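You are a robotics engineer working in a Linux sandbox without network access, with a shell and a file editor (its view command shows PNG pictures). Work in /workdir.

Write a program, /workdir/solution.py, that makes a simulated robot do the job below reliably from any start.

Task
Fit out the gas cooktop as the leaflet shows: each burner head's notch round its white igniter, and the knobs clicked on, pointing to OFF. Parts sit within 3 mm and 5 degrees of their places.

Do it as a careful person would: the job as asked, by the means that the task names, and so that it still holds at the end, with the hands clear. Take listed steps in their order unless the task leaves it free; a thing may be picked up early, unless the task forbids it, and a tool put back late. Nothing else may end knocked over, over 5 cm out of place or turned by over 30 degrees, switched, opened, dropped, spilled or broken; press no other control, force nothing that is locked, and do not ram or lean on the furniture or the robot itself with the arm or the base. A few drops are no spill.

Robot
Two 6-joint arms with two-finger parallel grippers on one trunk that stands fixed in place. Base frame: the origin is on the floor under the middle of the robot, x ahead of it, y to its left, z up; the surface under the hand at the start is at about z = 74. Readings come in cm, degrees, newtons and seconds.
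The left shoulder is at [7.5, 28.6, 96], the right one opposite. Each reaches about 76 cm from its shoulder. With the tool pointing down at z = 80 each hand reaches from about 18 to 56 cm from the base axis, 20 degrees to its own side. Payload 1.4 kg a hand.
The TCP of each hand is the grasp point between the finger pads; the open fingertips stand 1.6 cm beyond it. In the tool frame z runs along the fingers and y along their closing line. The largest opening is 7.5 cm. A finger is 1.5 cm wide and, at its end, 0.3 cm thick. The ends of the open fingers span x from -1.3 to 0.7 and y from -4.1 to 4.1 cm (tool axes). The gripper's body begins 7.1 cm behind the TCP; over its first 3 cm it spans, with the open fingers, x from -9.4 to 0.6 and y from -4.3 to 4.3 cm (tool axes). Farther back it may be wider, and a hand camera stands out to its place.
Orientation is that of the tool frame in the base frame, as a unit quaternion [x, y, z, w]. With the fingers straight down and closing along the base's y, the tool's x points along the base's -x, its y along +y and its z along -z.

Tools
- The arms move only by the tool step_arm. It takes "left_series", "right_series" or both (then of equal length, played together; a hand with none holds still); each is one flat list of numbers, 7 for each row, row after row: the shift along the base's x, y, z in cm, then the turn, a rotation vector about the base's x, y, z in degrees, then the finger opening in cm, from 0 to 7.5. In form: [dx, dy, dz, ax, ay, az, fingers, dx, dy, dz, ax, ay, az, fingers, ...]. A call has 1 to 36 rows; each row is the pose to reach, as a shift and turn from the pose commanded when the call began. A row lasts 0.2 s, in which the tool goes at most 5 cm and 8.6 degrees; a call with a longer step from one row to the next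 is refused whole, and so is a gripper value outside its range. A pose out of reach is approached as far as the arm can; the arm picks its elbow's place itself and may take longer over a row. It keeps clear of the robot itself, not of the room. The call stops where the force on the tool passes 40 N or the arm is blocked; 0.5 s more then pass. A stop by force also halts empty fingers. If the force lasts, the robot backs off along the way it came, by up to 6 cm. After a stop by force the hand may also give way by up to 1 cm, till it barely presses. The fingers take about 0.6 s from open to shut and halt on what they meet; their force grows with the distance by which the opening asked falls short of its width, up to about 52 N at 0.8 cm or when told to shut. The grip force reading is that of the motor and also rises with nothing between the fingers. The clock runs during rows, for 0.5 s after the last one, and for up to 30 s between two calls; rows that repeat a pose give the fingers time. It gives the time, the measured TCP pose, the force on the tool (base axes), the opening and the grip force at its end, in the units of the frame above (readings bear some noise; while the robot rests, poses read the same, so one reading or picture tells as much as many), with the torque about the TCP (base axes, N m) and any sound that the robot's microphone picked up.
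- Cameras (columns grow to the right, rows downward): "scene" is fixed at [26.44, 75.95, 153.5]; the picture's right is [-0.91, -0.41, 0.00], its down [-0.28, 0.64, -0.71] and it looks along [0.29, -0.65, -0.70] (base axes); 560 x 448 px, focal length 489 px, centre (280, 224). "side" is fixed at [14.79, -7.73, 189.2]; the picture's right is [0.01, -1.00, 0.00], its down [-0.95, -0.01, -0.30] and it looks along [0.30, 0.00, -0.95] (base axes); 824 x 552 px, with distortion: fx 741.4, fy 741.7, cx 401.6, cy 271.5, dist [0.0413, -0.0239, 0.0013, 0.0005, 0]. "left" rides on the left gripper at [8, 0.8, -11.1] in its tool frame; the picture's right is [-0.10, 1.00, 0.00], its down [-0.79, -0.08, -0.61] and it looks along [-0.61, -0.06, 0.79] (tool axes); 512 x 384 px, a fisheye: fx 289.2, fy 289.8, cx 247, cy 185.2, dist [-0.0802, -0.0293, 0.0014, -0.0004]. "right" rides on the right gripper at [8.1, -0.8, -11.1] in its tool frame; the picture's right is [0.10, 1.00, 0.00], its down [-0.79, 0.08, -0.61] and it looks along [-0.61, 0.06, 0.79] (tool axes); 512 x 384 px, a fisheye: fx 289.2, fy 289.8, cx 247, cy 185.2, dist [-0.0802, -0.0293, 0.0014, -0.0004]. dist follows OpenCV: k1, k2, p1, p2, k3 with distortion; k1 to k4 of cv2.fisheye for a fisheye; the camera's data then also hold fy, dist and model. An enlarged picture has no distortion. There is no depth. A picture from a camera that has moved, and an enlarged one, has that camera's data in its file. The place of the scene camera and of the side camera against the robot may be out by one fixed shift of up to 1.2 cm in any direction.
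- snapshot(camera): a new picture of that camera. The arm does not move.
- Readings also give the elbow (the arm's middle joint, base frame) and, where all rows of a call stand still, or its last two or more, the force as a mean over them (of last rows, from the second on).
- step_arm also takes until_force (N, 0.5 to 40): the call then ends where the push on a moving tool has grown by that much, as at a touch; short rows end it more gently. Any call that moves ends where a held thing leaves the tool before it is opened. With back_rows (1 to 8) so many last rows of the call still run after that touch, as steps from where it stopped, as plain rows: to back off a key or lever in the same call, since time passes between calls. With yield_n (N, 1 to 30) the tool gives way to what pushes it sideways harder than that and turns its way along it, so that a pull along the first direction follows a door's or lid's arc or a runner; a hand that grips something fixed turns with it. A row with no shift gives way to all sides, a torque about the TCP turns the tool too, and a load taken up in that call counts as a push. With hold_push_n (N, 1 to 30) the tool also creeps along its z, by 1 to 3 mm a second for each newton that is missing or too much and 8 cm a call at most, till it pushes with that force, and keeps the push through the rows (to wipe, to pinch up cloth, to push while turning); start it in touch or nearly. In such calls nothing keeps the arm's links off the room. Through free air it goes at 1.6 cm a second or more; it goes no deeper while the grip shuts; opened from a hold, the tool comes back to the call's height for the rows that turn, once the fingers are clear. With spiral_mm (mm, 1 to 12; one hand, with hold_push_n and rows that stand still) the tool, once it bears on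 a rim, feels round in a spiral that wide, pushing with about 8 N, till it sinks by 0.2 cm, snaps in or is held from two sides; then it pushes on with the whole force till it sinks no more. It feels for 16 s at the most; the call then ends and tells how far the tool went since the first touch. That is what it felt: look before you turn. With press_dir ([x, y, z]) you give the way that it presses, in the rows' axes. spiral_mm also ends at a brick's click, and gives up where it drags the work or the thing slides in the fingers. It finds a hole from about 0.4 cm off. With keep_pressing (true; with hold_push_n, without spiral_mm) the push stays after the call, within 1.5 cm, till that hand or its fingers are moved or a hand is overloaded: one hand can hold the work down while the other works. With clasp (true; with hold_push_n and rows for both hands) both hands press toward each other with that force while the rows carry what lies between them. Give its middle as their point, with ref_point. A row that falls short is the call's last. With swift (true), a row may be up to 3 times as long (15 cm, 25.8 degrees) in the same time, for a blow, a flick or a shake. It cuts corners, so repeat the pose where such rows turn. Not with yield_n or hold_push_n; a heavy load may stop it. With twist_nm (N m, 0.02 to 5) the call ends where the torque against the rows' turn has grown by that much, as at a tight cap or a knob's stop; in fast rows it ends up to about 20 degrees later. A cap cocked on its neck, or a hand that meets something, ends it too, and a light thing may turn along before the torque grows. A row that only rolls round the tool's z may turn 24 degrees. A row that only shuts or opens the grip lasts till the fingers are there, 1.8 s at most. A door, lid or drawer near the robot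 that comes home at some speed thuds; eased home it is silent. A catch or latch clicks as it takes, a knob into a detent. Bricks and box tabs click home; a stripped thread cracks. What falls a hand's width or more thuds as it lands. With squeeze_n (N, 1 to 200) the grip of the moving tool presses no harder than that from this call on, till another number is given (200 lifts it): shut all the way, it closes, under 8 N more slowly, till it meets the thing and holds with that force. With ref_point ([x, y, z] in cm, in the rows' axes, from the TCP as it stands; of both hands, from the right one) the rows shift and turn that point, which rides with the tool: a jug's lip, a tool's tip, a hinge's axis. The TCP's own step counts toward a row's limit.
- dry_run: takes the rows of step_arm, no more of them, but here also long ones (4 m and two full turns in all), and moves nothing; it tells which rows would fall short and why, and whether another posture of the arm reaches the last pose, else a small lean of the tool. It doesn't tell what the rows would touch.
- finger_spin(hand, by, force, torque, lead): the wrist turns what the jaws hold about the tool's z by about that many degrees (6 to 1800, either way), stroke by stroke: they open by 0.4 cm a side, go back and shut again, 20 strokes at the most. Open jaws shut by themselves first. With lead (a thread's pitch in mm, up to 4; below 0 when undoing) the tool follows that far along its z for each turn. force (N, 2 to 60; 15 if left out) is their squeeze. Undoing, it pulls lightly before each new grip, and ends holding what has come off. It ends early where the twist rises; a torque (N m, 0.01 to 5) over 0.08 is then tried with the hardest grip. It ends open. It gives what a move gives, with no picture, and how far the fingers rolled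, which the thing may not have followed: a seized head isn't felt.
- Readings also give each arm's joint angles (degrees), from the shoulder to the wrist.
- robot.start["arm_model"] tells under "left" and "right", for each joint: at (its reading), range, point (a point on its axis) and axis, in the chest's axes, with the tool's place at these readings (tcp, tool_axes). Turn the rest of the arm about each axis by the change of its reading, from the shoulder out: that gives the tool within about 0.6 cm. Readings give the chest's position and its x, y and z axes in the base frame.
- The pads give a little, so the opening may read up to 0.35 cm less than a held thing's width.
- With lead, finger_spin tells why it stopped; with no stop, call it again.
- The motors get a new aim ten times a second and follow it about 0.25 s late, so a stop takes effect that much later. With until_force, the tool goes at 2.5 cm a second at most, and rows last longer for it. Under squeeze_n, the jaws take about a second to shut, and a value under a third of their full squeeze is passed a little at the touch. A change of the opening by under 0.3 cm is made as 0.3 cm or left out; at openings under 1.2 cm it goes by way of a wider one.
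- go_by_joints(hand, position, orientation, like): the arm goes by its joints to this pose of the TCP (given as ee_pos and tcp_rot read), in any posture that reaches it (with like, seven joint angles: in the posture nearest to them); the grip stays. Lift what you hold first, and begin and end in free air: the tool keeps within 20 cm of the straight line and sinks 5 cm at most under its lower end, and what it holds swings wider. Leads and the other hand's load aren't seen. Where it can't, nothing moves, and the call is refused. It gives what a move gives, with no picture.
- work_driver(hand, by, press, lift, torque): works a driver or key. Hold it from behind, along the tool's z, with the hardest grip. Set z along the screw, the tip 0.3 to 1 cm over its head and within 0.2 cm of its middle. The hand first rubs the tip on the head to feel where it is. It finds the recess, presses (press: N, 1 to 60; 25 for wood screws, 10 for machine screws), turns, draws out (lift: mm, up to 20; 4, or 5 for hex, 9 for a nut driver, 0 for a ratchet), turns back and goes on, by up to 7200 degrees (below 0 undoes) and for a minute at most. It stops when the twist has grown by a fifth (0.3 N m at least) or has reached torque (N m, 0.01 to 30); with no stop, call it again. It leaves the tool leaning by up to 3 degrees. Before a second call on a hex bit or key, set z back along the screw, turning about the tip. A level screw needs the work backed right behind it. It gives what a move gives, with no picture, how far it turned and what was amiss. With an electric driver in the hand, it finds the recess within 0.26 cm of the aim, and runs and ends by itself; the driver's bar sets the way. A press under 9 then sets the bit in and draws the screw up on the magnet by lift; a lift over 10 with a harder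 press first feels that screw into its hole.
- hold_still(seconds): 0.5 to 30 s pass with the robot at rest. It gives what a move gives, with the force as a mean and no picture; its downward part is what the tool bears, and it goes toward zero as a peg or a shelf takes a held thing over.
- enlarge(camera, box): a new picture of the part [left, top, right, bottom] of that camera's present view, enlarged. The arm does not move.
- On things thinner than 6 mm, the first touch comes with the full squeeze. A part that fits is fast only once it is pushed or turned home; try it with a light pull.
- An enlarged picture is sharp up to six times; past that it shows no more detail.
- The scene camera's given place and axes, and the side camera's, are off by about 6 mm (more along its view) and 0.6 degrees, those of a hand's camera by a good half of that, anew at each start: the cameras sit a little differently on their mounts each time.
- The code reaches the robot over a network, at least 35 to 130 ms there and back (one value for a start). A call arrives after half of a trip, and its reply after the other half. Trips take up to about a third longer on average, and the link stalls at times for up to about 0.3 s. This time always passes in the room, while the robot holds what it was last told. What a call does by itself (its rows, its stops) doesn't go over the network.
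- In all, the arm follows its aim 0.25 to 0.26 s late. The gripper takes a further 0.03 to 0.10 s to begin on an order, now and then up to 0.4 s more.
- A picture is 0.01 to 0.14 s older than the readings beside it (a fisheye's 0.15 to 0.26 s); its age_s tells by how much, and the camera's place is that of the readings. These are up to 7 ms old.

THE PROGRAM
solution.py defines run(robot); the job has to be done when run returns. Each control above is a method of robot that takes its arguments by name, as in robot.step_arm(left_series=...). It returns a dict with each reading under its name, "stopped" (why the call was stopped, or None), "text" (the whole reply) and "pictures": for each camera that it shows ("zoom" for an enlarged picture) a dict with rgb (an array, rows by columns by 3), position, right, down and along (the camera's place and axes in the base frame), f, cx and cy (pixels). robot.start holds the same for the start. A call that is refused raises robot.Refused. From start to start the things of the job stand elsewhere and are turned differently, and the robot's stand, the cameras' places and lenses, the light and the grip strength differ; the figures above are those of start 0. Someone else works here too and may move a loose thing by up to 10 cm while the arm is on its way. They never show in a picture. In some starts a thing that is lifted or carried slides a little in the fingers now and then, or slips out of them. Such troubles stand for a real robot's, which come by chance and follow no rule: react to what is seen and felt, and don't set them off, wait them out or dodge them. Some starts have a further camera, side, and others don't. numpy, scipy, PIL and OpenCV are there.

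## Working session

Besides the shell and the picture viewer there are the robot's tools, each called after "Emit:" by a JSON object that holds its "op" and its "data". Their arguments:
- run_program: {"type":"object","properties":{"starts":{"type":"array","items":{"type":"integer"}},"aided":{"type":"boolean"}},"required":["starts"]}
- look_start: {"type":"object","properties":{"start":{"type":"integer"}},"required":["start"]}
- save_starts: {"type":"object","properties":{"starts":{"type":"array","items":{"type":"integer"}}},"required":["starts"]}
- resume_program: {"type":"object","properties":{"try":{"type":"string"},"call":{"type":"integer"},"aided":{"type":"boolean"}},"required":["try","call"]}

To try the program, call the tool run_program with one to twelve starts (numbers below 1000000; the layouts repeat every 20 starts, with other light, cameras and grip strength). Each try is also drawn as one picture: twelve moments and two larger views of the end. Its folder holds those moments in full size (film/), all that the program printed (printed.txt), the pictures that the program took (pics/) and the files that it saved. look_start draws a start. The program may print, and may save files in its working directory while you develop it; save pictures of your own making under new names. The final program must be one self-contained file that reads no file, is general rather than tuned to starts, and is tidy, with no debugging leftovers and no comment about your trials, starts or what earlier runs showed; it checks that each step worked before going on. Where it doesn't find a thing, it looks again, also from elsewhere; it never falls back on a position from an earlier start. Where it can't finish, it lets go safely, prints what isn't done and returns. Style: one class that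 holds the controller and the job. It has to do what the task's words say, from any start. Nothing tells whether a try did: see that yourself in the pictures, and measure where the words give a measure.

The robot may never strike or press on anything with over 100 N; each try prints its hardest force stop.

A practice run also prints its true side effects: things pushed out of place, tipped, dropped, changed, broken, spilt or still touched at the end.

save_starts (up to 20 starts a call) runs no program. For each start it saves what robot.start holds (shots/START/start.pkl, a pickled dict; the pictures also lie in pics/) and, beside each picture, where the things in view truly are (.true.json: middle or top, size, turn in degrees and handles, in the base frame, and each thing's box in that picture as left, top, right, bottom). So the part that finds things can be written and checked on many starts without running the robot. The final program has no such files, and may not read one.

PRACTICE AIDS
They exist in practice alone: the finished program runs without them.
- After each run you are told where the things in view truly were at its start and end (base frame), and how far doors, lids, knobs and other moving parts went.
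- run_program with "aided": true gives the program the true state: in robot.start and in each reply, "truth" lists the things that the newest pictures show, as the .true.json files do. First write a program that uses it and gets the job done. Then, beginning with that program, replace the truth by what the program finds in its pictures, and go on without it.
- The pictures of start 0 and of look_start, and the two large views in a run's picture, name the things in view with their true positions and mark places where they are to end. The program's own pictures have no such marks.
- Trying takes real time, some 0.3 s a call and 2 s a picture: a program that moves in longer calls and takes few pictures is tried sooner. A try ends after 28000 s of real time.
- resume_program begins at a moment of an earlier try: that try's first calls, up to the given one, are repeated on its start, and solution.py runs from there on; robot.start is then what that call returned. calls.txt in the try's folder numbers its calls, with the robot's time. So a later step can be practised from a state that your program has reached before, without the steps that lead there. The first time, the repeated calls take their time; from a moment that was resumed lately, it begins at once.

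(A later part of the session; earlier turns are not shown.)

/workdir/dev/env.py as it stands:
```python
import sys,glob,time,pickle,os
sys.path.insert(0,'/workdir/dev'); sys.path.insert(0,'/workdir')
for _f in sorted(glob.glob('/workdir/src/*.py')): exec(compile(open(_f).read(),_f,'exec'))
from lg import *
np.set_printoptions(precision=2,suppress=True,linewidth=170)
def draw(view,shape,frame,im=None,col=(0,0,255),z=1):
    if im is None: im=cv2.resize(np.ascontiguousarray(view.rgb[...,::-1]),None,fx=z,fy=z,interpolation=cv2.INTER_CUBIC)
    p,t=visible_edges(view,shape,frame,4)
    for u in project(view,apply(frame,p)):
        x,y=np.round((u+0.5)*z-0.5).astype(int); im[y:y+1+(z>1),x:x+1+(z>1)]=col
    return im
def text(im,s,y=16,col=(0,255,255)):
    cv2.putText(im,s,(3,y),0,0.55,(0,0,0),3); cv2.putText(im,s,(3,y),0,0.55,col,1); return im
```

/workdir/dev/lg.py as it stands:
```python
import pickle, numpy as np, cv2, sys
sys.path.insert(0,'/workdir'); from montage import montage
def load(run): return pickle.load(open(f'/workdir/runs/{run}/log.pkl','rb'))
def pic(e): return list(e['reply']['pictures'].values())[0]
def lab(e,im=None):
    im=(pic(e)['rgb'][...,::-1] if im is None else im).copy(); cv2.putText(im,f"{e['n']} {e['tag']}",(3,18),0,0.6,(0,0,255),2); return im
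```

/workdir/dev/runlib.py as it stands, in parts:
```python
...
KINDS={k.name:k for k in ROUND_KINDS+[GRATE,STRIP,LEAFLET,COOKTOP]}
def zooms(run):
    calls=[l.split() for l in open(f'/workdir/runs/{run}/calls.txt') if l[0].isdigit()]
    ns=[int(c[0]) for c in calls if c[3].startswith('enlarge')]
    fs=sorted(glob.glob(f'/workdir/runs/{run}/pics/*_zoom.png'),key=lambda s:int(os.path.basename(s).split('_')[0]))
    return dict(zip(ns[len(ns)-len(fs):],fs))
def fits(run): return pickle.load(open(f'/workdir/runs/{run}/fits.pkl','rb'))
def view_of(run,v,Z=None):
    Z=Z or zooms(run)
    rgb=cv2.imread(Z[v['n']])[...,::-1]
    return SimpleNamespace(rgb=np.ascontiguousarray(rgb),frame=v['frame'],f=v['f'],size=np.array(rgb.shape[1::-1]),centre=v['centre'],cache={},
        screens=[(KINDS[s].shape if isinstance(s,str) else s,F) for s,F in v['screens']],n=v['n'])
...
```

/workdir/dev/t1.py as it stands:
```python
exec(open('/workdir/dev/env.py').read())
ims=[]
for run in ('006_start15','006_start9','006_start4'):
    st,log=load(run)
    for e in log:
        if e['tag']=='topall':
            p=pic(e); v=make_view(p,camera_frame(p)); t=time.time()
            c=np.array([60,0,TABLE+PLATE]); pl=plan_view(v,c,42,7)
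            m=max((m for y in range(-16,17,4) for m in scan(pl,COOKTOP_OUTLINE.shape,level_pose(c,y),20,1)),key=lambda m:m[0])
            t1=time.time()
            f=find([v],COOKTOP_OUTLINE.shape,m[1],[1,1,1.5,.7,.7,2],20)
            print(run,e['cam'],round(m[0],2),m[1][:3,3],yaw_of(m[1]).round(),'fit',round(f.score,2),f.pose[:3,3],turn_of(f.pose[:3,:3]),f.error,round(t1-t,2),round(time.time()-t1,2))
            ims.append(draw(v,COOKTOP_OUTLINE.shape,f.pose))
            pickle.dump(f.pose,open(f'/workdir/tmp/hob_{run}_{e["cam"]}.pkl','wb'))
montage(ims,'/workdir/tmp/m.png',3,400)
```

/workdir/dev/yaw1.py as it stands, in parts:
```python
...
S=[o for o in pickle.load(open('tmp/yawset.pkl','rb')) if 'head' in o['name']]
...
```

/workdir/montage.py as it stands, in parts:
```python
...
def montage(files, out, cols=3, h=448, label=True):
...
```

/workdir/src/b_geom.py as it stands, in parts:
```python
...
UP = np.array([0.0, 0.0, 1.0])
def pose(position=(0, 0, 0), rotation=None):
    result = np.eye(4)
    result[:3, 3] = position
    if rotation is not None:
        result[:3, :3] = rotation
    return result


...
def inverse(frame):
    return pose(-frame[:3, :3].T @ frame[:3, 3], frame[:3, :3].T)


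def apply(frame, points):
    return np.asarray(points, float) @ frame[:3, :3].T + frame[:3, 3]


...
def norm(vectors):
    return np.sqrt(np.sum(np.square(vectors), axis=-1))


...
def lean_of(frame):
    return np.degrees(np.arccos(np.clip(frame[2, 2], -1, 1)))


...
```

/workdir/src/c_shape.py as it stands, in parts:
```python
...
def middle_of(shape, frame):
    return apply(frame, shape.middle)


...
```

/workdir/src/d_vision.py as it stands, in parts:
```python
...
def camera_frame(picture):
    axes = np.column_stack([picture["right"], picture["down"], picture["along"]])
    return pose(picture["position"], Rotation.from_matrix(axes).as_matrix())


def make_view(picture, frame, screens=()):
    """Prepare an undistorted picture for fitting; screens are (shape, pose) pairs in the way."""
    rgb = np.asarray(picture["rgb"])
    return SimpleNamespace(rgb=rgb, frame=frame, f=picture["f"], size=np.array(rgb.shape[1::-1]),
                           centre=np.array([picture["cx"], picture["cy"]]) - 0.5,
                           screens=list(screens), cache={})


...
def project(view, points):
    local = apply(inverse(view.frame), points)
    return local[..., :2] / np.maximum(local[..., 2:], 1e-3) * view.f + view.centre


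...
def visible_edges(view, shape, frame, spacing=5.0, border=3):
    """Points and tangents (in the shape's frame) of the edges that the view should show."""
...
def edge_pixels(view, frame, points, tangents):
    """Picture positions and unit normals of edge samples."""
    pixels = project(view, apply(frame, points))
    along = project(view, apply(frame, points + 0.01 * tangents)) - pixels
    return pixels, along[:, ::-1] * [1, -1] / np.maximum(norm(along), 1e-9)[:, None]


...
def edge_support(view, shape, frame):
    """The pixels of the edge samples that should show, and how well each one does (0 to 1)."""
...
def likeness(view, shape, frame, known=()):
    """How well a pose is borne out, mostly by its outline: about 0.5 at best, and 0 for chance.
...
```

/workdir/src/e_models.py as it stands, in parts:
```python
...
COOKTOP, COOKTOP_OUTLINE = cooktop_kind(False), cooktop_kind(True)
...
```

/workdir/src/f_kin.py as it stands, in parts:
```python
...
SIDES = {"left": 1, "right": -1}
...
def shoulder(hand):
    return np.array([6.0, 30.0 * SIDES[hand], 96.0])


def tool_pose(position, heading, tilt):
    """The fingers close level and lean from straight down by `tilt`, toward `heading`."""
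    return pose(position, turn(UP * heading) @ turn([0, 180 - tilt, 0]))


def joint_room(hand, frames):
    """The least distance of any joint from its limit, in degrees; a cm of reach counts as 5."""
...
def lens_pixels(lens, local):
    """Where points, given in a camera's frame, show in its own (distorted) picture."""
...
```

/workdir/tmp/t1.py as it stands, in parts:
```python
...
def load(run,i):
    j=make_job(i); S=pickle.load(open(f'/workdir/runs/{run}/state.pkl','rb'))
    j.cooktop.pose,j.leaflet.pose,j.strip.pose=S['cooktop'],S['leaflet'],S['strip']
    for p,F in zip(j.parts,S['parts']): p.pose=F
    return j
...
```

```bash
cd /workdir && cat dev/tail.py && cat dev/ev.sh dev/nt.sh && cat dev/runlib.py && ls dev tmp runs | head -150
```

```text
# ================= DEV HARNESS =================
import pickle as _pk, time as _tm, traceback as _tb, functools as _ft
np.set_printoptions(precision=2,suppress=True,linewidth=200)
_D=SimpleNamespace(depth=0,n=0,job=None,truth=[],fits=[],t0=_tm.time(),f=None)
def _say(*a):
    if _D.f is None: _D.f=open('notes.txt','a')
    print(f'[{_D.n}]'+' '*_D.depth,*a,file=_D.f,flush=True)
def _P(F):
    if F is None: return 'None'
    if F[2,2]<-0.2: return f"T({F[0,3]:.2f},{F[1,3]:.2f},{F[2,3]:.2f} h{np.degrees(np.arctan2(-F[0,1],F[1,1])):.1f} t{180-lean_of(F):.1f})"
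    return f"({F[0,3]:.2f},{F[1,3]:.2f},{F[2,3]:.2f} y{yaw_of(F):.1f} l{lean_of(F):.1f})"
def _A(a):
    if isinstance(a,np.ndarray) and a.shape==(4,4): return _P(a)
    if a is ROUGH: return 'ROUGH'
    if a is FINE: return 'FINE'
    if isinstance(a,SimpleNamespace):
        if hasattr(a,'cost'): return f'move {a.cost:.1f}'+(f' {a.hand} {_P(a.part.pose@a.grasp)} -> {_P(a.goal@a.grasp)} final={a.final}' if np.isfinite(a.cost) else '')
        if hasattr(a,'kind'): return a.kind.name
        if hasattr(a,'name'): return a.name
        return 'ns'
    if isinstance(a,(float,np.floating)): return f'{a:.2f}'
    if isinstance(a,list): return f'[{len(a)}]'
    return str(a)
class _Rob:
    def __init__(s,r): s._r=r; s.start=r.start; s.Refused=r.Refused
    def __getattr__(s,name):
        fn=getattr(s._r,name)
        def call(**kw):
            r=fn(**kw); _D.n+=1
            if r.get('truth'): _D.truth=r['truth']
            if name=='enlarge' and _D.n<4: _say('enlarge keys',list(r))
            if name not in('enlarge','snapshot'):
                h='left' if 'left_series' in kw or kw.get('hand')=='left' else 'right'
                rows=np.reshape(kw.get(h+'_series',[0]*7),(-1,7))
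                extra=[l for l in r['text'].split('\n') if l.strip() and not l.startswith(('left_','right_','chest','clock','truth')) and 'joints allow' not in l]
                p0=np.array(_D.job.reading[h+'_ee_pos']); 
                if h+'_ee_pos' in r: _say(f" ~{h[0]} n{len(rows)} d{rows[-1,:3]} r{norm(rows[-1,3:6]):.1f} got{np.array(r[h+'_ee_pos'])-p0} F{np.array(r[h+'_contact_force'])} w{r[h+'_gripper_width']}/{r[h+'_finger_force']}",{k:v for k,v in kw.items() if 'series' not in k} or '',r['stopped'] or '',' | '.join(extra)[:300])
            return r
        return call
def _wrap(name,enter=True):
    fn=getattr(CooktopJob,name)
    def w(self,*a,**k):
        if enter: _say(name,*map(_A,a)); _D.depth+=1
        try: r=fn(self,*a,**k)
        except Exception as e:
            if not getattr(e,'told',0): _say('!! TROUBLE in',name,e,'' if type(e) is RuntimeError else _tb.format_exc()); e.told=1
            raise
        finally:
            if enter: _D.depth-=1
        if name=='correct_arm':
            e=self.arm_error[a[0]]; _say(' err',e[:3,3],turn_of(e[:3,:3]))
        elif name=='sight_held':
            G=inverse(self.held.grasp); _say(' held',_P(self.held_pose()),'in tool',G[:3,3],G[:3,2],_T(self.held))
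        elif name=='examine_fallen': _say('examine_fallen',a[0],_A(a[1]),_P(a[2][0]),len(a[2]),'->',[(_P(q.pose),float(round(q.likeness,2))) for q in r],r and _T(a[1],r[0].pose))
        elif name=='inspect': _say('inspect ->',_P(a[1].pose),_T(a[1]))
        elif name=='seek': r and _say('FOUND',a[0],_A(a[2]),_P(a[2].pose),_T(a[2]))
        elif name=='examine': _say('examine',a[0],_A(a[1]),_P(a[2]),'->',r and (_P(r.pose),round(r.score,2),_T(a[1],r.pose)))
        elif name in('insert','set_down'): _say(' =>',[(p.kind.name,_P(p.pose),bool(p.seat),_T(p)) for p in self.parts if p is _D.last])
        elif name=='unconfirmed':
            if r: _say('unconfirmed',[(p.kind.name,_P(p.pose),p.lost) for p in r])
        elif r is not None and name not in('photograph',): _say(' ->' if enter else name,_A(r))
        if name=='approach': _D.last=a[1]
        return r
    setattr(CooktopJob,name,w)
def _T(part,F=None):
    F=part.pose if F is None else F
    if part is _D.job.held: F=_D.job.held_pose()
    if F is None: return ''
    c=apply(F,part.kind.shape.middle); T=[t for t in _D.truth if t['name']==part.kind.name]
    if not T: return ''
    t=min(T,key=lambda t:norm(c-t['centre']))
    return f"truth{np.array(t['centre'])-c} y{wrap(t['yaw']+90):.0f} l{t['tilt']}"
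for _n in 'calibrate_camera register locate_leaflet survey search check_table check_seats approach pick set_down insert line_up lower sink release press_home recover fill travel give_up_held'.split():
    if hasattr(CooktopJob,_n): _wrap(_n)
for _n in 'correct_arm sight_held examine examine_fallen inspect seek next_move unconfirmed carry'.split(): _wrap(_n,False)
_NAMES={id(k.shape):k.name for k in ROUND_KINDS+[GRATE,STRIP,LEAFLET,COOKTOP,COOKTOP_OUTLINE]}
_photo=CooktopJob.photograph
def _ph(self,*a,**k):
    v=_photo(self,*a,**k); v.n=_D.n; return v
CooktopJob.photograph=_ph
def _rec(views,shape,guess,doubt,tries,f):
    nm=_NAMES.get(id(shape),'fingers')
    scr=lambda v:[(_NAMES.get(id(s)) or s,F) for s,F in v.screens]
    _D.fits.append(dict(n=_D.n,name=nm,views=[dict(n=v.n,frame=v.frame,f=v.f,centre=v.centre,screens=scr(v)) for v in views],guess=guess,doubt=np.array(doubt),tries=tries,fit=f,truth=_D.truth,shape=shape if nm=='fingers' else None))
    return nm
_find=find
def find(view,shape,guess,doubt,tries=40):
    t=_tm.time(); f=_find(view,shape,guess,doubt,tries); nm=_rec([view],shape,guess,doubt,tries,f)
    d=inverse(guess)@f.pose
    _say(f' find {nm} s{f.score:.2f} c{f.count:.0f} d{d[:3,3]} r{turn_of(d[:3,:3]).round(1)} {_tm.time()-t:.1f}s')
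    return f
_by=best_yaw
def best_yaw(view,shape,frame):
    F,e=_by(view,shape,frame); _say(f' yaw {yaw_of(inverse(frame)@F):.0f} ev{e:.1f}'); return F,e
def _drops(job):
    rnd=np.random.default_rng(_D.start); done=set(); trav=job.travel
    def travel(hand,goal):
        part=job.held
        if part is None or id(part) in done: return trav(hand,goal)
        done.add(id(part))
        if rnd.random()>(0.25 if part.kind is GRATE or part.kind.reversible else 0.65): return trav(hand,goal)
        T=job.tool(hand); frames,_=job.route(hand,goal,job.arm_error[hand])
        if rnd.random()<0.3 or part.kind is GRATE:
            k=rnd.integers(1,len(frames)); job.go(hand,frames[0]); job.play(hand,[job.as_read(F,job.arm_error[hand]) for F in frames[1:k+1]]); how='route'
        else:
            best=None
            for _ in range(400):
                p=np.array([np.clip(T[0,3]+rnd.uniform(-12,4),30,56),np.clip(T[1,3]+rnd.uniform(-6,6),-42,42),84.5])
                F=tool_pose(p,rnd.uniform(-180,180),rnd.uniform(-75,75)); lean=lean_of(F@inverse(part.grasp))
                if joint_room(hand,F)>8 and clearance(F,7.5,job.obstacles([part]))>1.5 and not job.over_cooktop(F):
                    c=abs(lean-115)+rnd.uniform(0,25)
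                    if best is None or c<best[0]: best=c,F,lean
            if best is None: return trav(hand,goal)
            trav(hand,best[1]); how=f'tumble {best[2]:.0f}'
        _say('DROP',part.kind.name,how,_P(job.held_pose()))
        job.set_opening(hand,7.5); job.play(hand,[job.read_pose(hand)]*3); job.nudge(hand,UP*2); job.set_opening(hand,0.0)
        raise RuntimeError('forced drop')
    job.travel=travel
def run(robot):
    import os; _say(os.getcwd())
    _D.start=int(os.getcwd().split('start')[-1].split('_')[0]); rob=_Rob(robot)
    if 200<=_D.start<500:
        rob.start=dict(robot.start); rob.start['pictures']={k:v for k,v in robot.start['pictures'].items() if k!='side'}
    job=_D.job=CooktopJob(rob)
    if 300<=_D.start<400: job.room_cameras=[]
    if 400<=_D.start<600: _drops(job)
    try: DEV(job) if 'DEV' in globals() else job.run()
    except Exception: _say(_tb.format_exc()); print(_tb.format_exc()[-300:])
    finally:
        _pk.dump(_D.fits,open('fits.pkl','wb'))
        _pk.dump(dict(cooktop=job.cooktop.pose,leaflet=job.leaflet.pose,strip=job.strip.pose,parts=[p.pose for p in job.parts]),open('state.pkl','wb'))
        _say('END',f'{_tm.time()-_D.t0:.0f}s real, cpu {_tm.process_time():.0f}s')
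#!/bin/bash
# ev.sh run from to [width]: main events
/workdir/dev/nt.sh $1 $2 $3 400 | grep 'DROP\|FOUND\|inspect\|TROUBLE\|next_move\| => ' | sed "s/np.float64//g; s/\.\([0-9]\)[0-9]\([, ]\)/.\1\2/g; s/TROUBLE in //; s/the //g; s/next_move move/mv/; s/final=//; s/'//g" | cut -c1-${4:-150}
#!/bin/bash
# nt.sh run from to : compact notes
awk -v a=$2 -v b=$3 '{n=substr($1,2)+0; if(n>=a&&n<=b)print}' /workdir/runs/$1/notes.txt | sed 's/ *\(left\|right\) joints allow.*//; s/large /L/g; s/small /s/g; s/burner //g; s/flame //g; s/control //g; s/  */ /g; s/\[ /[/g' | grep -v ' yaw 0 ev[0-9][0-9]' | cut -c1-${4:-170}
exec(open('/workdir/dev/env.py').read())
KINDS={k.name:k for k in ROUND_KINDS+[GRATE,STRIP,LEAFLET,COOKTOP]}
def zooms(run):
    calls=[l.split() for l in open(f'/workdir/runs/{run}/calls.txt') if l[0].isdigit()]
    ns=[int(c[0]) for c in calls if c[3].startswith('enlarge')]
    fs=sorted(glob.glob(f'/workdir/runs/{run}/pics/*_zoom.png'),key=lambda s:int(os.path.basename(s).split('_')[0]))
    return dict(zip(ns[len(ns)-len(fs):],fs))
def fits(run): return pickle.load(open(f'/workdir/runs/{run}/fits.pkl','rb'))
def view_of(run,v,Z=None):
    Z=Z or zooms(run)
    rgb=cv2.imread(Z[v['n']])[...,::-1]
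    return SimpleNamespace(rgb=np.ascontiguousarray(rgb),frame=v['frame'],f=v['f'],size=np.array(rgb.shape[1::-1]),centre=v['centre'],cache={},
        screens=[(KINDS[s].shape if isinstance(s,str) else s,F) for s,F in v['screens']],n=v['n'])
def shape_of(e): return e['shape'] or KINDS[e['name']].shape
def show(run,e,Z=None,raw=False):
    v=view_of(run,e['views'][0],Z)
    im=np.ascontiguousarray(v.rgb[...,::-1]).copy()
    if not raw: im=draw(v,shape_of(e),e['fit'].pose)
    return text(im,f"{run} {e['n']} {e['name']} s{e['fit'].score:.2f}")
dev:
base0.py
base1.py
bench.py
cal1.py
cal2.py
cal3.py
cal4.py
dry.py
e1.py
e2.py
e3.py
e4.py
env.py
errpred.py
errs.py
ev.sh
kin.py
knobcal.py
layouts.py
lg.py
mkyaw.py
models_cal.py
nt.sh
runlib.py
sinks.py
sm.py
t1.py
t2.py
t3.py
t4.py
t5.py
t6.py
t9.py
tail.py
tplan.py
vb.py
vf.py
x1.py
x2.py
x3.py
yaw1.py
yaw2.py
yawb.py

runs:
002_start0
003_start0
004_start0
004_start11
004_start7
005_start0
005_start21
005_start42
005_start63
006_start15
006_start4
006_start9
007_start17
008_start10
008_start17
009_start10
009_start17
009_start7
010_start17
011_start10
011_start17
011_start7
012_start7
013_start0
013_start14
013_start15
013_start17
013_start2
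013_start9
015_start2
015_start29
015_start9
016_start29
016_start49
016_start69
016_start9
017_start29
017_start49
017_start69
017_start9
018_start101
018_start103
018_start104
018_start105
018_start106
018_start107
018_start108
018_start110
018_start111
018_start112
018_start113
018_start116
019_start0
020_start200
020_start202
020_start203
020_start206
020_start209
020_start212
020_start214
020_start215
020_start216
020_start217
020_start218
020_start219
021_start403
021_start409
021_start414
021_start416
021_start505
021_start511

tmp:
a.png
b.png
c4.txt
d_vision_old.py
hob_006_start15_scene.pkl
hob_006_start15_side.pkl
hob_006_start4_scene.pkl
hob_006_start4_side.pkl
hob_006_start9_scene.pkl
hob_006_start9_side.pkl
hobs_0.pkl
hobs_1.pkl
hobs_10.pkl
hobs_11.pkl
hobs_12.pkl
hobs_13.pkl
hobs_14.pkl
hobs_15.pkl
hobs_16.pkl
hobs_17.pkl
hobs_18.pkl
hobs_19.pkl
hobs_2.pkl
hobs_3.pkl
hobs_4.pkl
hobs_5.pkl
hobs_6.pkl
hobs_7.pkl
hobs_8.pkl
hobs_9.pkl
m.png
```

```bash
cd /workdir && dev/ev.sh 021_start403 0 9999 150 | uniq | awk '{k=$0; sub(/^\[[0-9]+\] */,"",k); if(k!=p)print; p=k}' | head -70
```

```text
[33] FOUND scene wooden strip (46.2,45.1,74.0 y-0.4 l0.0) 
[34] FOUND scene Lhead (36.9,14.7,74.0 y123.6 l0.0) truth[-0.3 -0.7 -0.05] y124 l0
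[35] FOUND scene shead (28.2,48.5,74.0 y125.3 l0.0) truth[-0.8 -0.7 -0.05] y125 l0
[36] FOUND scene Lring (37.6,-26.3,74.0 y0.0 l0.0) truth[0.0 -0.6 0.05] y-171 l0
[37] FOUND scene sring (37.1,-3.8,74.0 y0.0 l0.0) truth[-0.1 -0.7 0.05] y60 l0
[38] FOUND scene Lcap (60.4,-13.9,74.0 y-0.0 l0.0) truth[-0.0 -0.5 0. ] y54 l0
[39] FOUND scene scap (48.8,-16.2,74.0 y0.0 l0.0) truth[-0.0 -0.6 0. ] y-149 l0
[40] FOUND scene grate (65.7,57.1,74.0 y60.2 l0.0) truth[-0.7 -0.4 0.06] y151 l0
[41] FOUND scene grate (59.7,-31.1,74.0 y85.3 l0.0) truth[0.1 -0.4 0.05] y176 l0
[42] FOUND scene knob (29.1,21.8,74.0 y143.5 l0.0) truth[-0.5 -0.7 -0.02] y144 l0
[43] FOUND scene knob (42.5,50.2,74.0 y160.4 l0.0) truth[-0.8 -0.6 -0.02] y161 l0
[44] mv 2.7 left T(36.8,14.4,76.4 h63.6 t20.0) -> T(57.8,23.8,80.0 h-60.6 t20.0) True
[55] DROP Lhead tumble 92 (29.0,18.1,84.3 y125.4 l91.2)
[59] !! insert forced drop 
[64] !! release left hand does not rise 
[69] !! travel left arm does not get there 
[85] FOUND scene Lhead (29.0,13.5,74.0 y124.0 l0.0) truth[-0.3 -0.7 -0.05] y124 l0
[85] mv 4.4 left T(29.0,13.5,76.3 h4.0 t0.0) -> T(58.0,23.6,79.9 h-120.6 t0.0) True
[87] inspect -> (29.0,13.5,74.0 y124.0 l0.0) truth[-0.3 -0.7 -0.05] y124 l0
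[113] => [(Lhead, (58.0,23.6,77.7 y-0.1 l0.3), True, truth[-0.5 -0.5 -0.05] y0 l0)]
[114] mv 1.2 left T(28.4,47.9,76.3 h105.3 t35.0) -> T(57.2,3.7,80.0 h-20.6 t35.0) True
[120] !! approach shead is not where it was 
[125] FOUND scene shead (28.2,48.5,74.0 y125.2 l0.0) truth[-0.8 -0.7 -0.05] y125 l0
[125] mv 7.4 left T(28.0,48.0,76.3 h65.2 t35.0) -> T(57.5,4.0,80.0 h-60.6 t35.0) True
[138] DROP shead route (29.9,47.9,83.5 y119.1 l0.1)
[142] !! insert forced drop 
[149] FOUND scene shead (29.8,48.2,74.0 y123.8 l0.0) truth[-0.8 -0.8 -0.05] y124 l0
[149] mv 9.9 left T(29.7,48.3,76.3 h-46.2 t10.0) -> T(35.8,42.1,76.3 h-50.0 t10.0) False
[151] inspect -> (29.8,48.2,74.0 y123.8 l0.0) truth[-0.8 -0.8 -0.05] y124 l0
[172] => [(shead, (35.7,42.0,74.0 y120.2 l0.0), False, truth[-1.2 0.0 -0.05] y121 l0)]
[178] FOUND scene shead (35.2,42.8,74.0 y120.7 l0.0) truth[-0.7 -0.7 -0.05] y121 l0
[178] mv 1.0 left T(35.2,42.3,76.3 h90.7 t35.0) -> T(57.3,3.8,80.0 h-30.6 t35.0) True
[180] !! approach shead is not where it was 
[184] FOUND scene shead (33.7,48.6,74.0 y124.4 l0.0) truth[-0.7 -0.7 -0.05] y125 l0
[184] mv 1.8 left T(33.9,48.0,76.3 h104.4 t35.0) -> T(57.2,3.7,80.0 h-20.6 t35.0) True
[208] => [(shead, (57.8,3.5,77.6 y-0.6 l0.1), True, truth[-0.2 -0.6 -0.04] y0 l0)]
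[209] mv 2.8 left T(37.1,-25.5,75.8 h-60.0 t50.0) -> T(57.1,24.0,81.4 h-30.6 t50.0) True
[238] => [(Lring, (58.0,23.6,79.6 y29.4 l0.1), True, truth[-0.5 -0.6 -0.04] y-138 l0)]
[243] mv 1.3 left T(36.6,-3.6,75.9 h-20.0 t35.0) -> T(57.3,3.8,81.6 h-30.6 t35.0) True
[269] => [(sring, (57.8,3.6,79.6 y-10.7 l0.1), True, truth[-0.2 -0.6 -0.04] y49 l0)]
[270] mv 10.3 right T(59.9,-14.0,76.0 h10.0 t35.0) -> T(35.4,5.8,76.0 h20.0 t35.0) False
[288] DROP Lcap route (57.0,-9.2,80.4 y2.4 l0.4)
[292] !! set_down forced drop 
[306] FOUND scene Lcap T(69.2,3.0,80.6 h1.5 t55.0) truth[-13.8 -12.4 -5.52] y82 l0
[306] !! carry no Lcap is within reach for L
[315] mv 2.2 left T(48.2,-15.6,75.9 h-40.0 t45.0) -> T(57.0,4.0,82.3 h-30.6 t45.0) True
[330] DROP scap tumble 85 (37.4,-17.0,84.0 y104.7 l84.5)
[334] !! insert forced drop 
[342] FOUND scene scap (37.7,-17.1,76.2 y61.3 l90.0) truth[-0.0 -0.6 0.06] y-114 l90
[342] mv 8.3 right T(38.3,-15.5,77.5 h65.7 t25.3) -> T(57.3,2.4,82.0 h69.4 t65.0) True
[345] inspect -> (37.7,-17.1,76.2 y61.3 l90.0) truth[-0.0 -0.6 0.06] y-114 l90
[366] => [(scap, (57.9,3.6,80.3 y68.9 l0.2), True, truth[-0.3 -0.6 0.03] y-35 l0)]
[367] mv 2.5 right T(56.3,-30.9,80.0 h-4.7 t50.0) -> T(54.4,3.6,83.6 h-0.6 t50.0) True
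[380] DROP grate route (60.5,-4.8,85.3 y89.8 l1.1)
[384] !! insert forced drop 
[393] FOUND scene grate (60.1,-7.0,75.8 y1.3 l10.8) truth[-0.1 -0.5 0.12] y-179 l11
[393] mv 5.9 right T(57.2,-8.1,82.0 h0.9 t46.3) -> T(54.4,3.6,83.6 h-0.6 t50.0) True
[424] => [(grate, (57.9,3.5,77.6 y-0.6 l0.1), True, truth[-0.2 -0.5 0.01] y-180 l0)]
[425] mv 3.4 left T(42.5,49.9,77.0 h90.4 t15.0) -> T(45.5,18.4,80.7 h-70.6 t15.0) True
[439] DROP knob route (46.0,19.4,81.6 y5.8 l0.1)
[443] !! insert forced drop 
[450] FOUND scene knob (45.1,22.6,77.6 y6.9 l0.0) truth[-0.5 -0.7 -0.02] y7 l0
[450] mv 2.1 left T(44.9,22.8,80.6 h-53.1 t15.0) -> T(45.4,18.4,80.7 h-60.6 t15.0) True
[452] inspect -> (45.1,22.6,77.6 y6.9 l0.0) truth[-0.5 -0.7 -0.02] y7 l0
[481] => [(knob, (45.6,18.2,77.6 y-0.6 l0.4), True, truth[-0.4 -0.7 0.01] y0 l0)]
[482] mv 1.3 left T(29.0,21.7,76.0 h63.5 t10.0) -> T(45.4,9.4,79.7 h-80.6 t10.0) True
[494] DROP knob route (35.0,18.1,81.6 y95.4 l0.7)
[498] !! insert forced drop 
[506] FOUND scene knob (35.1,18.3,74.0 y96.2 l0.0) truth[-0.4 -0.8 -0.02] y96 l0
[506] mv 1.1 left T(34.8,18.2,76.0 h16.2 t15.0) -> T(45.4,9.4,79.7 h-80.6 t15.0) True
```

```bash
cd /workdir && cat dev/env.py dev/vb.py tmp/t1.py; ls runs/021_start403 | head -20
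```

```text
import sys,glob,time,pickle,os
sys.path.insert(0,'/workdir/dev'); sys.path.insert(0,'/workdir')
for _f in sorted(glob.glob('/workdir/src/*.py')): exec(compile(open(_f).read(),_f,'exec'))
from lg import *
np.set_printoptions(precision=2,suppress=True,linewidth=170)
def draw(view,shape,frame,im=None,col=(0,0,255),z=1):
    if im is None: im=cv2.resize(np.ascontiguousarray(view.rgb[...,::-1]),None,fx=z,fy=z,interpolation=cv2.INTER_CUBIC)
    p,t=visible_edges(view,shape,frame,4)
    for u in project(view,apply(frame,p)):
        x,y=np.round((u+0.5)*z-0.5).astype(int); im[y:y+1+(z>1),x:x+1+(z>1)]=col
    return im
def text(im,s,y=16,col=(0,255,255)):
    cv2.putText(im,s,(3,y),0,0.55,(0,0,0),3); cv2.putText(im,s,(3,y),0,0.55,col,1); return im
# vb.py out cols h RUN:n,n,fK  best fit at call n (fK: film frame K)
exec(open('/workdir/dev/runlib.py').read())
ims=[]
for a in sys.argv[4:]:
    run,ns=a.split(':'); F=fits(run); Z=zooms(run)
    for n in ns.split(','):
        if n[0]=='f': ims.append(cv2.imread(sorted(glob.glob(f'/workdir/runs/{run}/film/*'))[int(n[1:])])); continue
        n=int(n); es=[e for e in F if e['n']==n]
        ims.append(show(run,max(es,key=lambda e:e['fit'].score),Z) if es else text(cv2.imread(Z[n]),f'{run} {n}'))
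montage(ims,sys.argv[1],int(sys.argv[2]),int(sys.argv[3]))
exec(open('/workdir/dev/tplan.py').read().split("if __name__")[0])
def load(run,i):
    j=make_job(i); S=pickle.load(open(f'/workdir/runs/{run}/state.pkl','rb'))
    j.cooktop.pose,j.leaflet.pose,j.strip.pose=S['cooktop'],S['leaflet'],S['strip']
    for p,F in zip(j.parts,S['parts']): p.pose=F
    return j
for run,i,k in(('020_start203',3,1),('020_start216',16,1)):
    j=load(run,i); p=j.parts[k]; print(p.pose[:3,3],lean_of(p.pose))
    for _ in range(4):
        t=time.time(); m=j.plan(p,j.seats[k]); print(f'{time.time()-t:.1f}s',m.cost)
        if not np.isfinite(m.cost): break
        print(m.hand,desc(p.pose@m.grasp),width_in(p.kind,m.grasp),'->',desc(m.goal@m.grasp),lean_of(m.goal),m.final)
        p.pose=m.goal; p.set_downs+=1
        if m.final: break
calls.txt
film
film.png
fits.pkl
notes.txt
pics
printed.txt
solution.py
state.pkl
```

```bash
cd /workdir && cat > tmp/l1.py <<'EOF'
exec(open('/workdir/dev/runlib.py').read())
import sys
out=[]
for run in sorted(os.listdir('runs')):
    if not run.startswith('021'): continue
    F=fits(run); Z=zooms(run); S=pickle.load(open(f'runs/{run}/state.pkl','rb'))
    es=[e for e in F if abs(e['doubt'][0]-1.2)<1e-6 and abs(e['doubt'][3]-8)<1e-6]
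    # offset between my frame and truth, by cooktop
    n=0;t=0
    for e in es:
        k=KINDS[e['name']]; m=middle_of(k.shape,e['fit'].pose)
        T=[x for x in e['truth'] if x['name']==k.name]
        eye=e['views'][0]['frame'][:3,3]
        best=None
        for x in T:
            c=np.array(x['centre']); r=(m-eye)/norm(m-eye)
            d=norm(np.cross(c-eye,r))
            if best is None or d<best[0]: best=d,x
        d,x=best if best else (99,None)
        out.append(dict(run=run,e=e,d=d,lean=lean_of(e['fit'].pose),tl=x and x['tilt'],cook=S['cooktop']))
    print(run,len(es),len({e['n'] for e in es}))
pickle.dump(out,open('tmp/fallen_fits.pkl','wb'))
print(sum(o['d']<1.5 for o in out),len(out))
EOF
python3 tmp/l1.py; python3 - <<'EOF'
import pickle
from types import SimpleNamespace
o=pickle.load(open('/workdir/tmp/fallen_fits.pkl','rb'))
print(o[0]['e']['truth'][0])
print([t['name'] for t in o[0]['e']['truth']])
EOF
```

```text
021_start403 88 14
021_start409 624 96
021_start414 659 102
021_start416 70 11
021_start505 49 7
021_start511 42 6
219 1532
{'name': 'large burner head', 'centre': [28.7, 12.8, 75.2], 'size': [5.6, 5.5, 2.5], 'yaw': 34.0, 'tilt': 0, 'foot_top_z': [74.0, 76.5]}
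['large burner head', 'large flame ring', 'large burner cap', 'burner grate', 'small burner head', 'small flame ring', 'small burner cap', 'burner grate', 'control knob', 'control knob']
```

```bash
cd /workdir && cat > tmp/l2.py <<'EOF'
exec(open('/workdir/dev/runlib.py').read())
O=pickle.load(open('tmp/fallen_fits.pkl','rb'))
Zs={};cur=None
for o in O:
    run,e=o['run'],o['e']; Z=Zs.setdefault(run,None) or zooms(run); Zs[run]=Z
    if cur is None or cur[0]!=(run,e['n']): cur=(run,e['n']),view_of(run,e['views'][0],Z)
    v=cur[1]; sh=KINDS[e['name']].shape; F=e['fit'].pose
    p,t=visible_edges(v,sh,F)
    if len(p)==0: o['feat']=None; continue
    px,nr=edge_pixels(v,F,p,t); _,sup=edge_support(v,sh,F)
    pts=project(v,apply(F,sh.points))
    ed=project(v,apply(o['cook'],visible_edges(v,COOKTOP_OUTLINE.shape,o['cook'],2.0)[0]))
    kn=norm(px[:,None]-ed).min(1,initial=np.inf)>2
    o['feat']=dict(px=px,nr=nr,sup=sup,pts=pts,kn=kn,old=likeness(v,sh,F,[(COOKTOP_OUTLINE.shape,o['cook'])]))
    o['eye']=v.frame[:3,3]
pickle.dump(O,open('tmp/fallen_feat.pkl','wb'))
EOF
time python3 tmp/l2.py
cat > tmp/l3.py <<'EOF'
exec(open('/workdir/dev/runlib.py').read())
O=[o for o in pickle.load(open('tmp/fallen_feat.pkl','rb')) if o['feat']]
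def sect(o,S=12):
    f=o['feat']; px,sup=f['px'],f['sup']; H=ConvexHull(f['pts'])
    dist=px@H.equations[:,:2].T+H.equations[:,2]; outer=dist.max(1)>-1.5
    n=H.equations[dist.argmax(1),:2]; n=f['nr']*np.sign((f['nr']*n).sum(1))[:,None]
    sec=(np.arctan2(n[:,1],n[:,0])/(2*np.pi)*S%S).astype(int)
    w=(sup-0.4)*f['kn']
    o1=np.mean([w[outer&(sec==s)].mean() if (outer&(sec==s)).any() else 0 for s in range(S)])
    inner=((sup-0.25)*f['kn'])[~outer]
    return o1, inner.sum()/max(len(inner),0.5*H.area/5)
for o in O: o['s']=sect(o); o['true']=o['d']<1.5 and abs(min(o['lean'],180-o['lean']) -min(o['tl'],180-o['tl']) if 'ring' in o['e']['name'] else o['lean']-o['tl'])<12
if __name__=='__main__':
  G={}
  for o in O: G.setdefault((o['run'],o['e']['n']),[]).append(o)
  print('true best per view')
  for k,g in G.items():
    t=[o for o in g if o['true']]
    if t:
        b=max(t,key=lambda o:sum(o['s'])); w=[o for o in g if not o['true']]
        c=max(w,key=lambda o:sum(o['s'])) if w else None
        print(k[0][-3:],k[1],b['e']['name'][:18],f"z{b['eye'][2]:.0f} l{b['lean']:.0f} old{b['feat']['old']:.2f} o{b['s'][0]:.2f} i{b['s'][1]:.2f}",c and f"| rival l{c['lean']:.0f} old{c['feat']['old']:.2f} o{c['s'][0]:.2f} i{c['s'][1]:.2f}")
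  print('false')
  fl=[max(g,key=lambda o:o['s'][0]+0.5*o['s'][1]) for g in G.values() if all(o['d']>2 for o in g)]
  for b in sorted(fl,key=lambda o:-(o['s'][0]+0.5*o['s'][1]))[:22]:
        print(b['run'][-3:],b['e']['n'],b['e']['name'][:18],f"z{b['eye'][2]:.0f} l{b['lean']:.0f} old{b['feat']['old']:.2f} o{b['s'][0]:.2f} i{b['s'][1]:.2f}",b['e']['fit'].pose[:3,3].round())
  print(len(fl))
EOF
python3 tmp/l3.py
```

```text
true best per view
403 85 large burner head z155 l0 old1.43 o0.52 i0.48 | rival l180 old0.97 o0.51 i0.14
403 149 small burner head z155 l0 old1.10 o0.47 i0.41 | rival l180 old0.83 o0.50 i0.14
403 342 small burner cap z155 l90 old0.69 o0.41 i0.51 | rival l31 old0.31 o0.18 i0.20
403 393 burner grate z155 l11 old1.15 o0.12 i0.49 None
403 450 control knob z155 l0 old0.89 o0.29 i0.48 | rival l169 old0.15 o0.12 i0.19
403 505 control knob z155 l0 old0.34 o0.30 i0.04 | rival l22 old-0.05 o-0.05 i0.12
403 506 control knob z155 l0 old1.03 o0.52 i0.40 | rival l165 old0.19 o0.16 i0.20
414 313 large burner head z183 l179 old0.57 o0.30 i0.32 | rival l1 old0.35 o0.27 i0.02
414 511 control knob z183 l8 old0.78 o0.35 i0.30 | rival l168 old0.13 o0.15 i0.09
416 79 large burner head z208 l179 old0.88 o0.43 i0.42 | rival l1 old0.56 o0.48 i-0.01
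416 115 large burner head z208 l90 old1.08 o0.33 i0.44 | rival l94 old0.12 o0.08 i0.14
416 170 small burner head z208 l179 old0.90 o0.45 i0.42 | rival l0 old0.59 o0.47 i0.06
416 196 small burner head z208 l90 old1.22 o0.46 i0.37 | rival l147 old-0.10 o-0.01 i0.07
416 331 small burner cap z208 l180 old1.25 o0.47 i0.43 | rival l0 old0.56 o0.37 i0.16
416 363 small burner cap z208 l0 old0.79 o0.43 i0.59 | rival l179 old0.61 o0.46 i-0.02
416 450 burner grate z208 l0 old1.34 o0.34 i0.51 None
416 539 control knob z208 l0 old1.05 o0.42 i0.61 | rival l26 old0.37 o0.26 i0.11
505 167 large flame ring z199 l90 old1.25 o0.41 i0.48 | rival l45 old0.57 o0.47 i0.02
505 219 large flame ring z199 l0 old1.09 o0.29 i0.55 | rival l18 old0.71 o0.18 i0.35
505 376 small burner cap z199 l179 old1.00 o0.36 i0.51 | rival l21 old0.10 o0.16 i0.01
505 407 small burner cap z199 l0 old0.73 o0.43 i0.60 | rival l24 old0.27 o0.30 i0.09
505 563 control knob z199 l1 old1.10 o0.35 i0.63 | rival l175 old0.31 o0.44 i-0.24
505 636 control knob z199 l1 old0.92 o0.43 i0.53 | rival l163 old0.31 o0.31 i-0.00
505 637 control knob z199 l0 old1.17 o0.49 i0.60 | rival l180 old0.23 o0.20 i0.16
511 99 small burner head z194 l179 old0.95 o0.42 i0.51 | rival l1 old0.47 o0.39 i0.05
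511 126 small burner head z194 l89 old1.17 o0.49 i0.37 | rival l129 old0.52 o0.45 i-0.01
511 238 large burner cap z194 l0 old0.84 o0.46 i0.67 | rival l19 old0.15 o0.00 i0.37
511 289 small burner cap z194 l179 old1.11 o0.36 i0.63 | rival l15 old0.36 o0.40 i-0.02
511 314 small burner cap z194 l90 old1.00 o0.30 i0.55 | rival l112 old-0.03 o0.14 i-0.05
false
409 500 large burner head z161 l177 old0.34 o0.27 i0.03 [ 53. -38.  77.]
409 438 large burner head z161 l177 old0.39 o0.27 i0.02 [ 53. -38.  77.]
409 478 large burner head z161 l91 old0.25 o0.29 i-0.03 [ 52. -39.  77.]
409 456 large burner head z161 l91 old0.20 o0.29 i-0.05 [ 52. -39.  77.]
414 748 control knob z183 l90 old0.57 o0.01 i0.43 [28. 74. 76.]
409 987 control knob z161 l97 old0.17 o-0.06 i0.55 [32. 87. 76.]
414 779 control knob z183 l90 old0.27 o-0.01 i0.44 [28. 75. 76.]
409 404 large burner head z161 l8 old0.15 o0.21 i-0.01 [ 52. -39.  74.]
414 820 control knob z183 l90 old0.65 o-0.00 i0.41 [31. 72. 76.]
414 724 control knob z183 l90 old0.53 o-0.02 i0.44 [28. 74. 76.]
409 721 control knob z161 l90 old0.69 o-0.00 i0.39 [36. 89. 76.]
409 929 control knob z161 l96 old0.21 o-0.08 i0.54 [32. 88. 76.]
414 468 control knob z183 l90 old0.53 o-0.01 i0.40 [28. 74. 76.]
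409 787 control knob z161 l96 old0.19 o-0.08 i0.52 [32. 89. 76.]
409 963 control knob z161 l97 old0.23 o-0.07 i0.49 [32. 89. 76.]
414 484 control knob z183 l89 old0.09 o-0.05 i0.45 [28. 75. 76.]
409 704 control knob z161 l90 old0.70 o-0.00 i0.35 [37. 90. 76.]
409 986 control knob z161 l90 old0.60 o-0.01 i0.35 [36. 88. 76.]
414 459 control knob z183 l90 old0.22 o-0.05 i0.43 [28. 73. 76.]
409 752 control knob z161 l90 old0.33 o-0.00 i0.34 [33. 92. 76.]
414 736 control knob z183 l90 old0.84 o0.03 i0.26 [30. 68. 76.]
414 486 control knob z183 l90 old0.27 o-0.03 i0.39 [27. 70. 76.]
185
real	0m52.801s
user	0m51.934s
sys	0m0.509s
```

```bash
cd /workdir && cat > tmp/p1.py <<'EOF'
exec(open('/workdir/dev/env.py').read())
cams=[];sides=[]
for d in sorted(glob.glob('shots/*/start.pkl')):
    s=pickle.load(open(d,'rb')); cams.append(np.array(s['pictures']['scene']['position'])); sides.append(np.array(s['pictures']['side']['position']))
def chain(hand,F):
    upper, fore, link = 26.4, 25.224, 7.4
    sh=shoulder(hand); w=F[:3,3]-F[:3,:3]@[4.4,0,16.63]; d=w-sh; r=norm(d[:2]); ow=d*[1,1,0]/r
    al=F[:3,2]; pitch=np.arctan2(-al[2],al@ow); out,up=r-2-link*np.cos(pitch),d[2]+link*np.sin(pitch); span=np.hypot(out,up)
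    bend=np.arccos((span**2-upper**2-fore**2)/(2*upper*fore)); lean=np.arctan2(out,up)-np.arctan2(fore*np.sin(bend),upper+fore*np.cos(bend))
    el=sh+ow*(2+upper*np.sin(lean))+UP*upper*np.cos(lean); w2=sh+ow*(2+out)+UP*up
    return [sh-UP*10,sh,el,w2,w,apply(F,(0,0,-9))]
G=np.array([(x,y,75) for x in range(24,68,2) for y in range(-52,53,2)])
def hid(cam,ch):
    P=np.vstack([np.linspace(a,b,8) for a,b in zip(ch,ch[1:])]); r=G-cam; r/=norm(r)[:,None]
    return (norm(np.cross(r[:,None],(P-cam)[None]))<6.5).any(1)
for x,y,z,h,t in[(14,58,97,70,0),(6,60,97,90,0),(0,60,95,100,0),(-6,60,92,112,0),(-12,56,92,125,0),(-8,68,90,110,0),(-16,60,88,125,0)]:
    H=[]
    for c in cams+sides:
        H.append(np.mean(np.any([hid(c,chain(hd,tool_pose((x,y*s,z),h*s,t))) for hd,s in SIDES.items()],0)))
    H=np.array(H); n=len(cams)
    print((x,y,z,h),'room',joint_room('left',tool_pose((x,y,z),h,t)).round(),'scene mean %.3f max %.2f'%(H[:n].mean(),H[:n].max()),np.sort(H[:n])[-8:],'side %.3f %.2f'%(H[n:].mean(),H[n:].max()))
print(np.array(sides).min(0),np.array(sides).max(0))
print(np.array(sorted(map(list,cams)))[:22].round())
EOF
python3 tmp/p1.py
```

```text
(14, 58, 97, 70) room 13.0 scene mean 0.069 max 0.66 [0.14 0.15 0.17 0.19 0.27 0.35 0.47 0.66] side 0.013 0.23
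(6, 60, 97, 90) room 13.0 scene mean 0.021 max 0.37 [0.02 0.03 0.04 0.04 0.05 0.13 0.15 0.37] side 0.000 0.00
(0, 60, 95, 100) room 17.0 scene mean 0.008 max 0.25 [0.   0.   0.   0.   0.   0.01 0.04 0.25] side 0.000 0.00
(-6, 60, 92, 112) room 22.0 scene mean 0.004 max 0.14 [0.   0.   0.   0.   0.   0.   0.01 0.14] side 0.000 0.00
(-12, 56, 92, 125) room 22.0 scene mean 0.003 max 0.11 [0.   0.   0.   0.   0.   0.   0.   0.11] side 0.000 0.00
(-8, 68, 90, 110) room 15.0 scene mean 0.001 max 0.06 [0.   0.   0.   0.   0.   0.   0.   0.06] side 0.000 0.00
(-16, 60, 88, 125) room 25.0 scene mean 0.001 max 0.04 [0.   0.   0.   0.   0.   0.   0.   0.04] side 0.000 0.00
[  -7.24 -115.5   159.77] [ 72.7   98.07 230.95]
[[ -59.  158.  214.]
 [ -20. -100.  229.]
 [ -19. -137.  194.]
 [ -16. -115.  218.]
 [ -12.  -71.  194.]
 [  -7.   69.  204.]
 [  -5.  128.  194.]
 [  -1.  114.  173.]
 [   4.  -90.  145.]
 [  11.  -79.  156.]
 [  12.  120.  171.]
 [  15.   76.  151.]
 [  18. -110.  177.]
 [  19.  -73.  165.]
 [  21.  -89.  144.]
 [  24.  -78.  154.]
 [  25.  -67.  179.]
 [  26.   76.  154.]
 [  26.   83.  157.]
 [  73.   51.  178.]
 [  81.  -77.  162.]
 [  83.  -77.  155.]]
```

```bash
cd /workdir && cat > tmp/p2.py <<'EOF'
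exec(open('/workdir/dev/env.py').read())
ims=[]
for d in sorted(glob.glob('shots/*/start.pkl')):
    s=pickle.load(open(d,'rb'))
    for c in('scene','side'):
        p=s['pictures'][c]; F=camera_frame(p)
        px=lens_pixels(p,apply(inverse(F),np.array([(-10,64,92),(-10,-64,92),(-10,64,74),(-10,-64,74.)])))
        ok=np.all((px>0)&(px<p['rgb'].shape[1::-1]),1)
        if ok[0]&ok[2] or ok[1]&ok[3]:
            im=np.ascontiguousarray(p['rgb'][...,::-1]).copy()
            for u in px: cv2.circle(im,tuple(map(int,u)),5,(0,0,255),2)
            ims.append(im)
print(len(ims)); montage(ims[::max(1,len(ims)//9)][:9],'tmp/a.png',3,330)
EOF
python3 tmp/p2.py
```

```text
40
```

View /workdir/tmp/a.png

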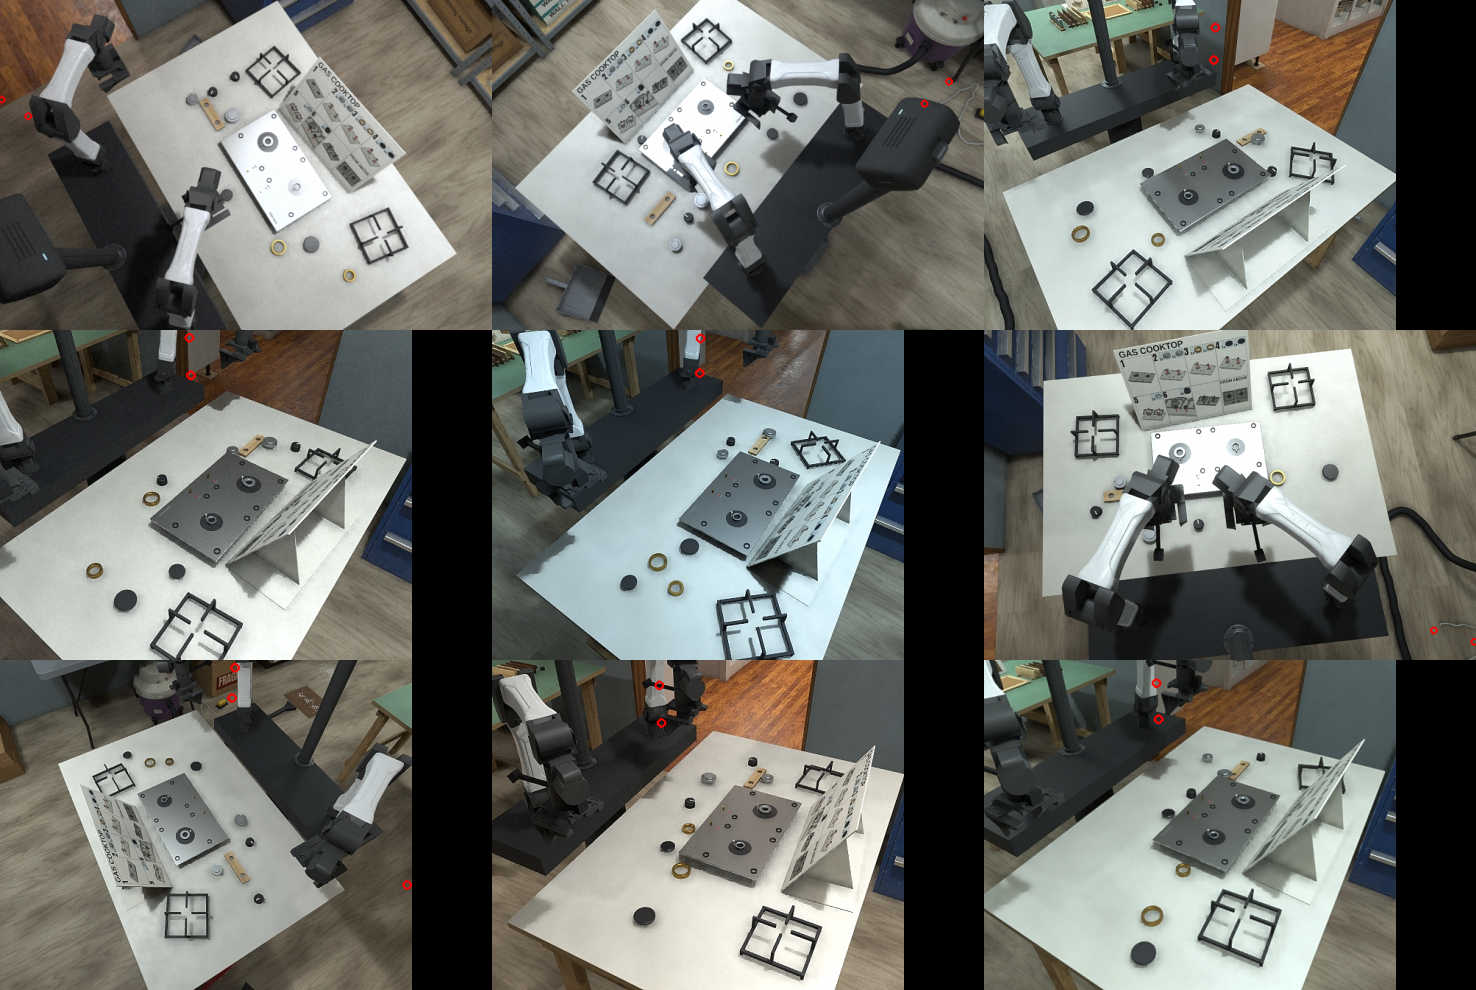

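```bash
cd /workdir && cat > tmp/p3.py <<'EOF'
exec(open('/workdir/dev/runlib.py').read())
run='021_start409'; Z=zooms(run); F=fits(run)
print([(e['n'],e['name'],e['views'][0]['frame'][:3,3].round()) for e in F if e['name']=='cooktop'][:12])
ims=[]
for n in sorted(Z):
    if n>330: break
    J=__import__('json').load(open(Z[n][:-4]+'.json')); im=cv2.imread(Z[n]); J['rgb']=im
    v=make_view(J,camera_frame(J)); u=project(v,np.array([[68.2,-9.7,76]]))[0]
    r=int(v.f*7/norm(v.frame[:3,3]-[68.2,-9.7,76]))
    if np.all(u>r*0.7)&np.all(u<v.size-r*0.7) and not any(norm(v.frame[:3,3]-p)<3 for p,_ in ims):
        c=cv2.getRectSubPix(im,(2*r,2*r),tuple(map(float,u))); ims.append((v.frame[:3,3],text(cv2.resize(c,(280,280)),f'{n} {v.frame[:3,3].round()}')))
montage([i for _,i in ims][:10],'tmp/a.png',5,280)
EOF
python3 tmp/p3.py
```

```text
[(8, 'cooktop', array([   1., -124.,  160.])), (11, 'cooktop', array([ 21.,  20., 106.])), (14, 'cooktop', array([ 22., -20., 106.])), (76, 'cooktop', array([ 21.,  20., 107.])), (116, 'cooktop', array([ 22., -20., 107.])), (141, 'cooktop', array([ 24.,  33., 108.])), (161, 'cooktop', array([ 24., -34., 107.])), (182, 'cooktop', array([ 24.,  16., 115.])), (209, 'cooktop', array([ 24., -16., 114.])), (234, 'cooktop', array([ 28.,  36., 114.])), (254, 'cooktop', array([ 28., -37., 114.])), (803, 'cooktop', array([ 39., -21.,  91.]))]
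```

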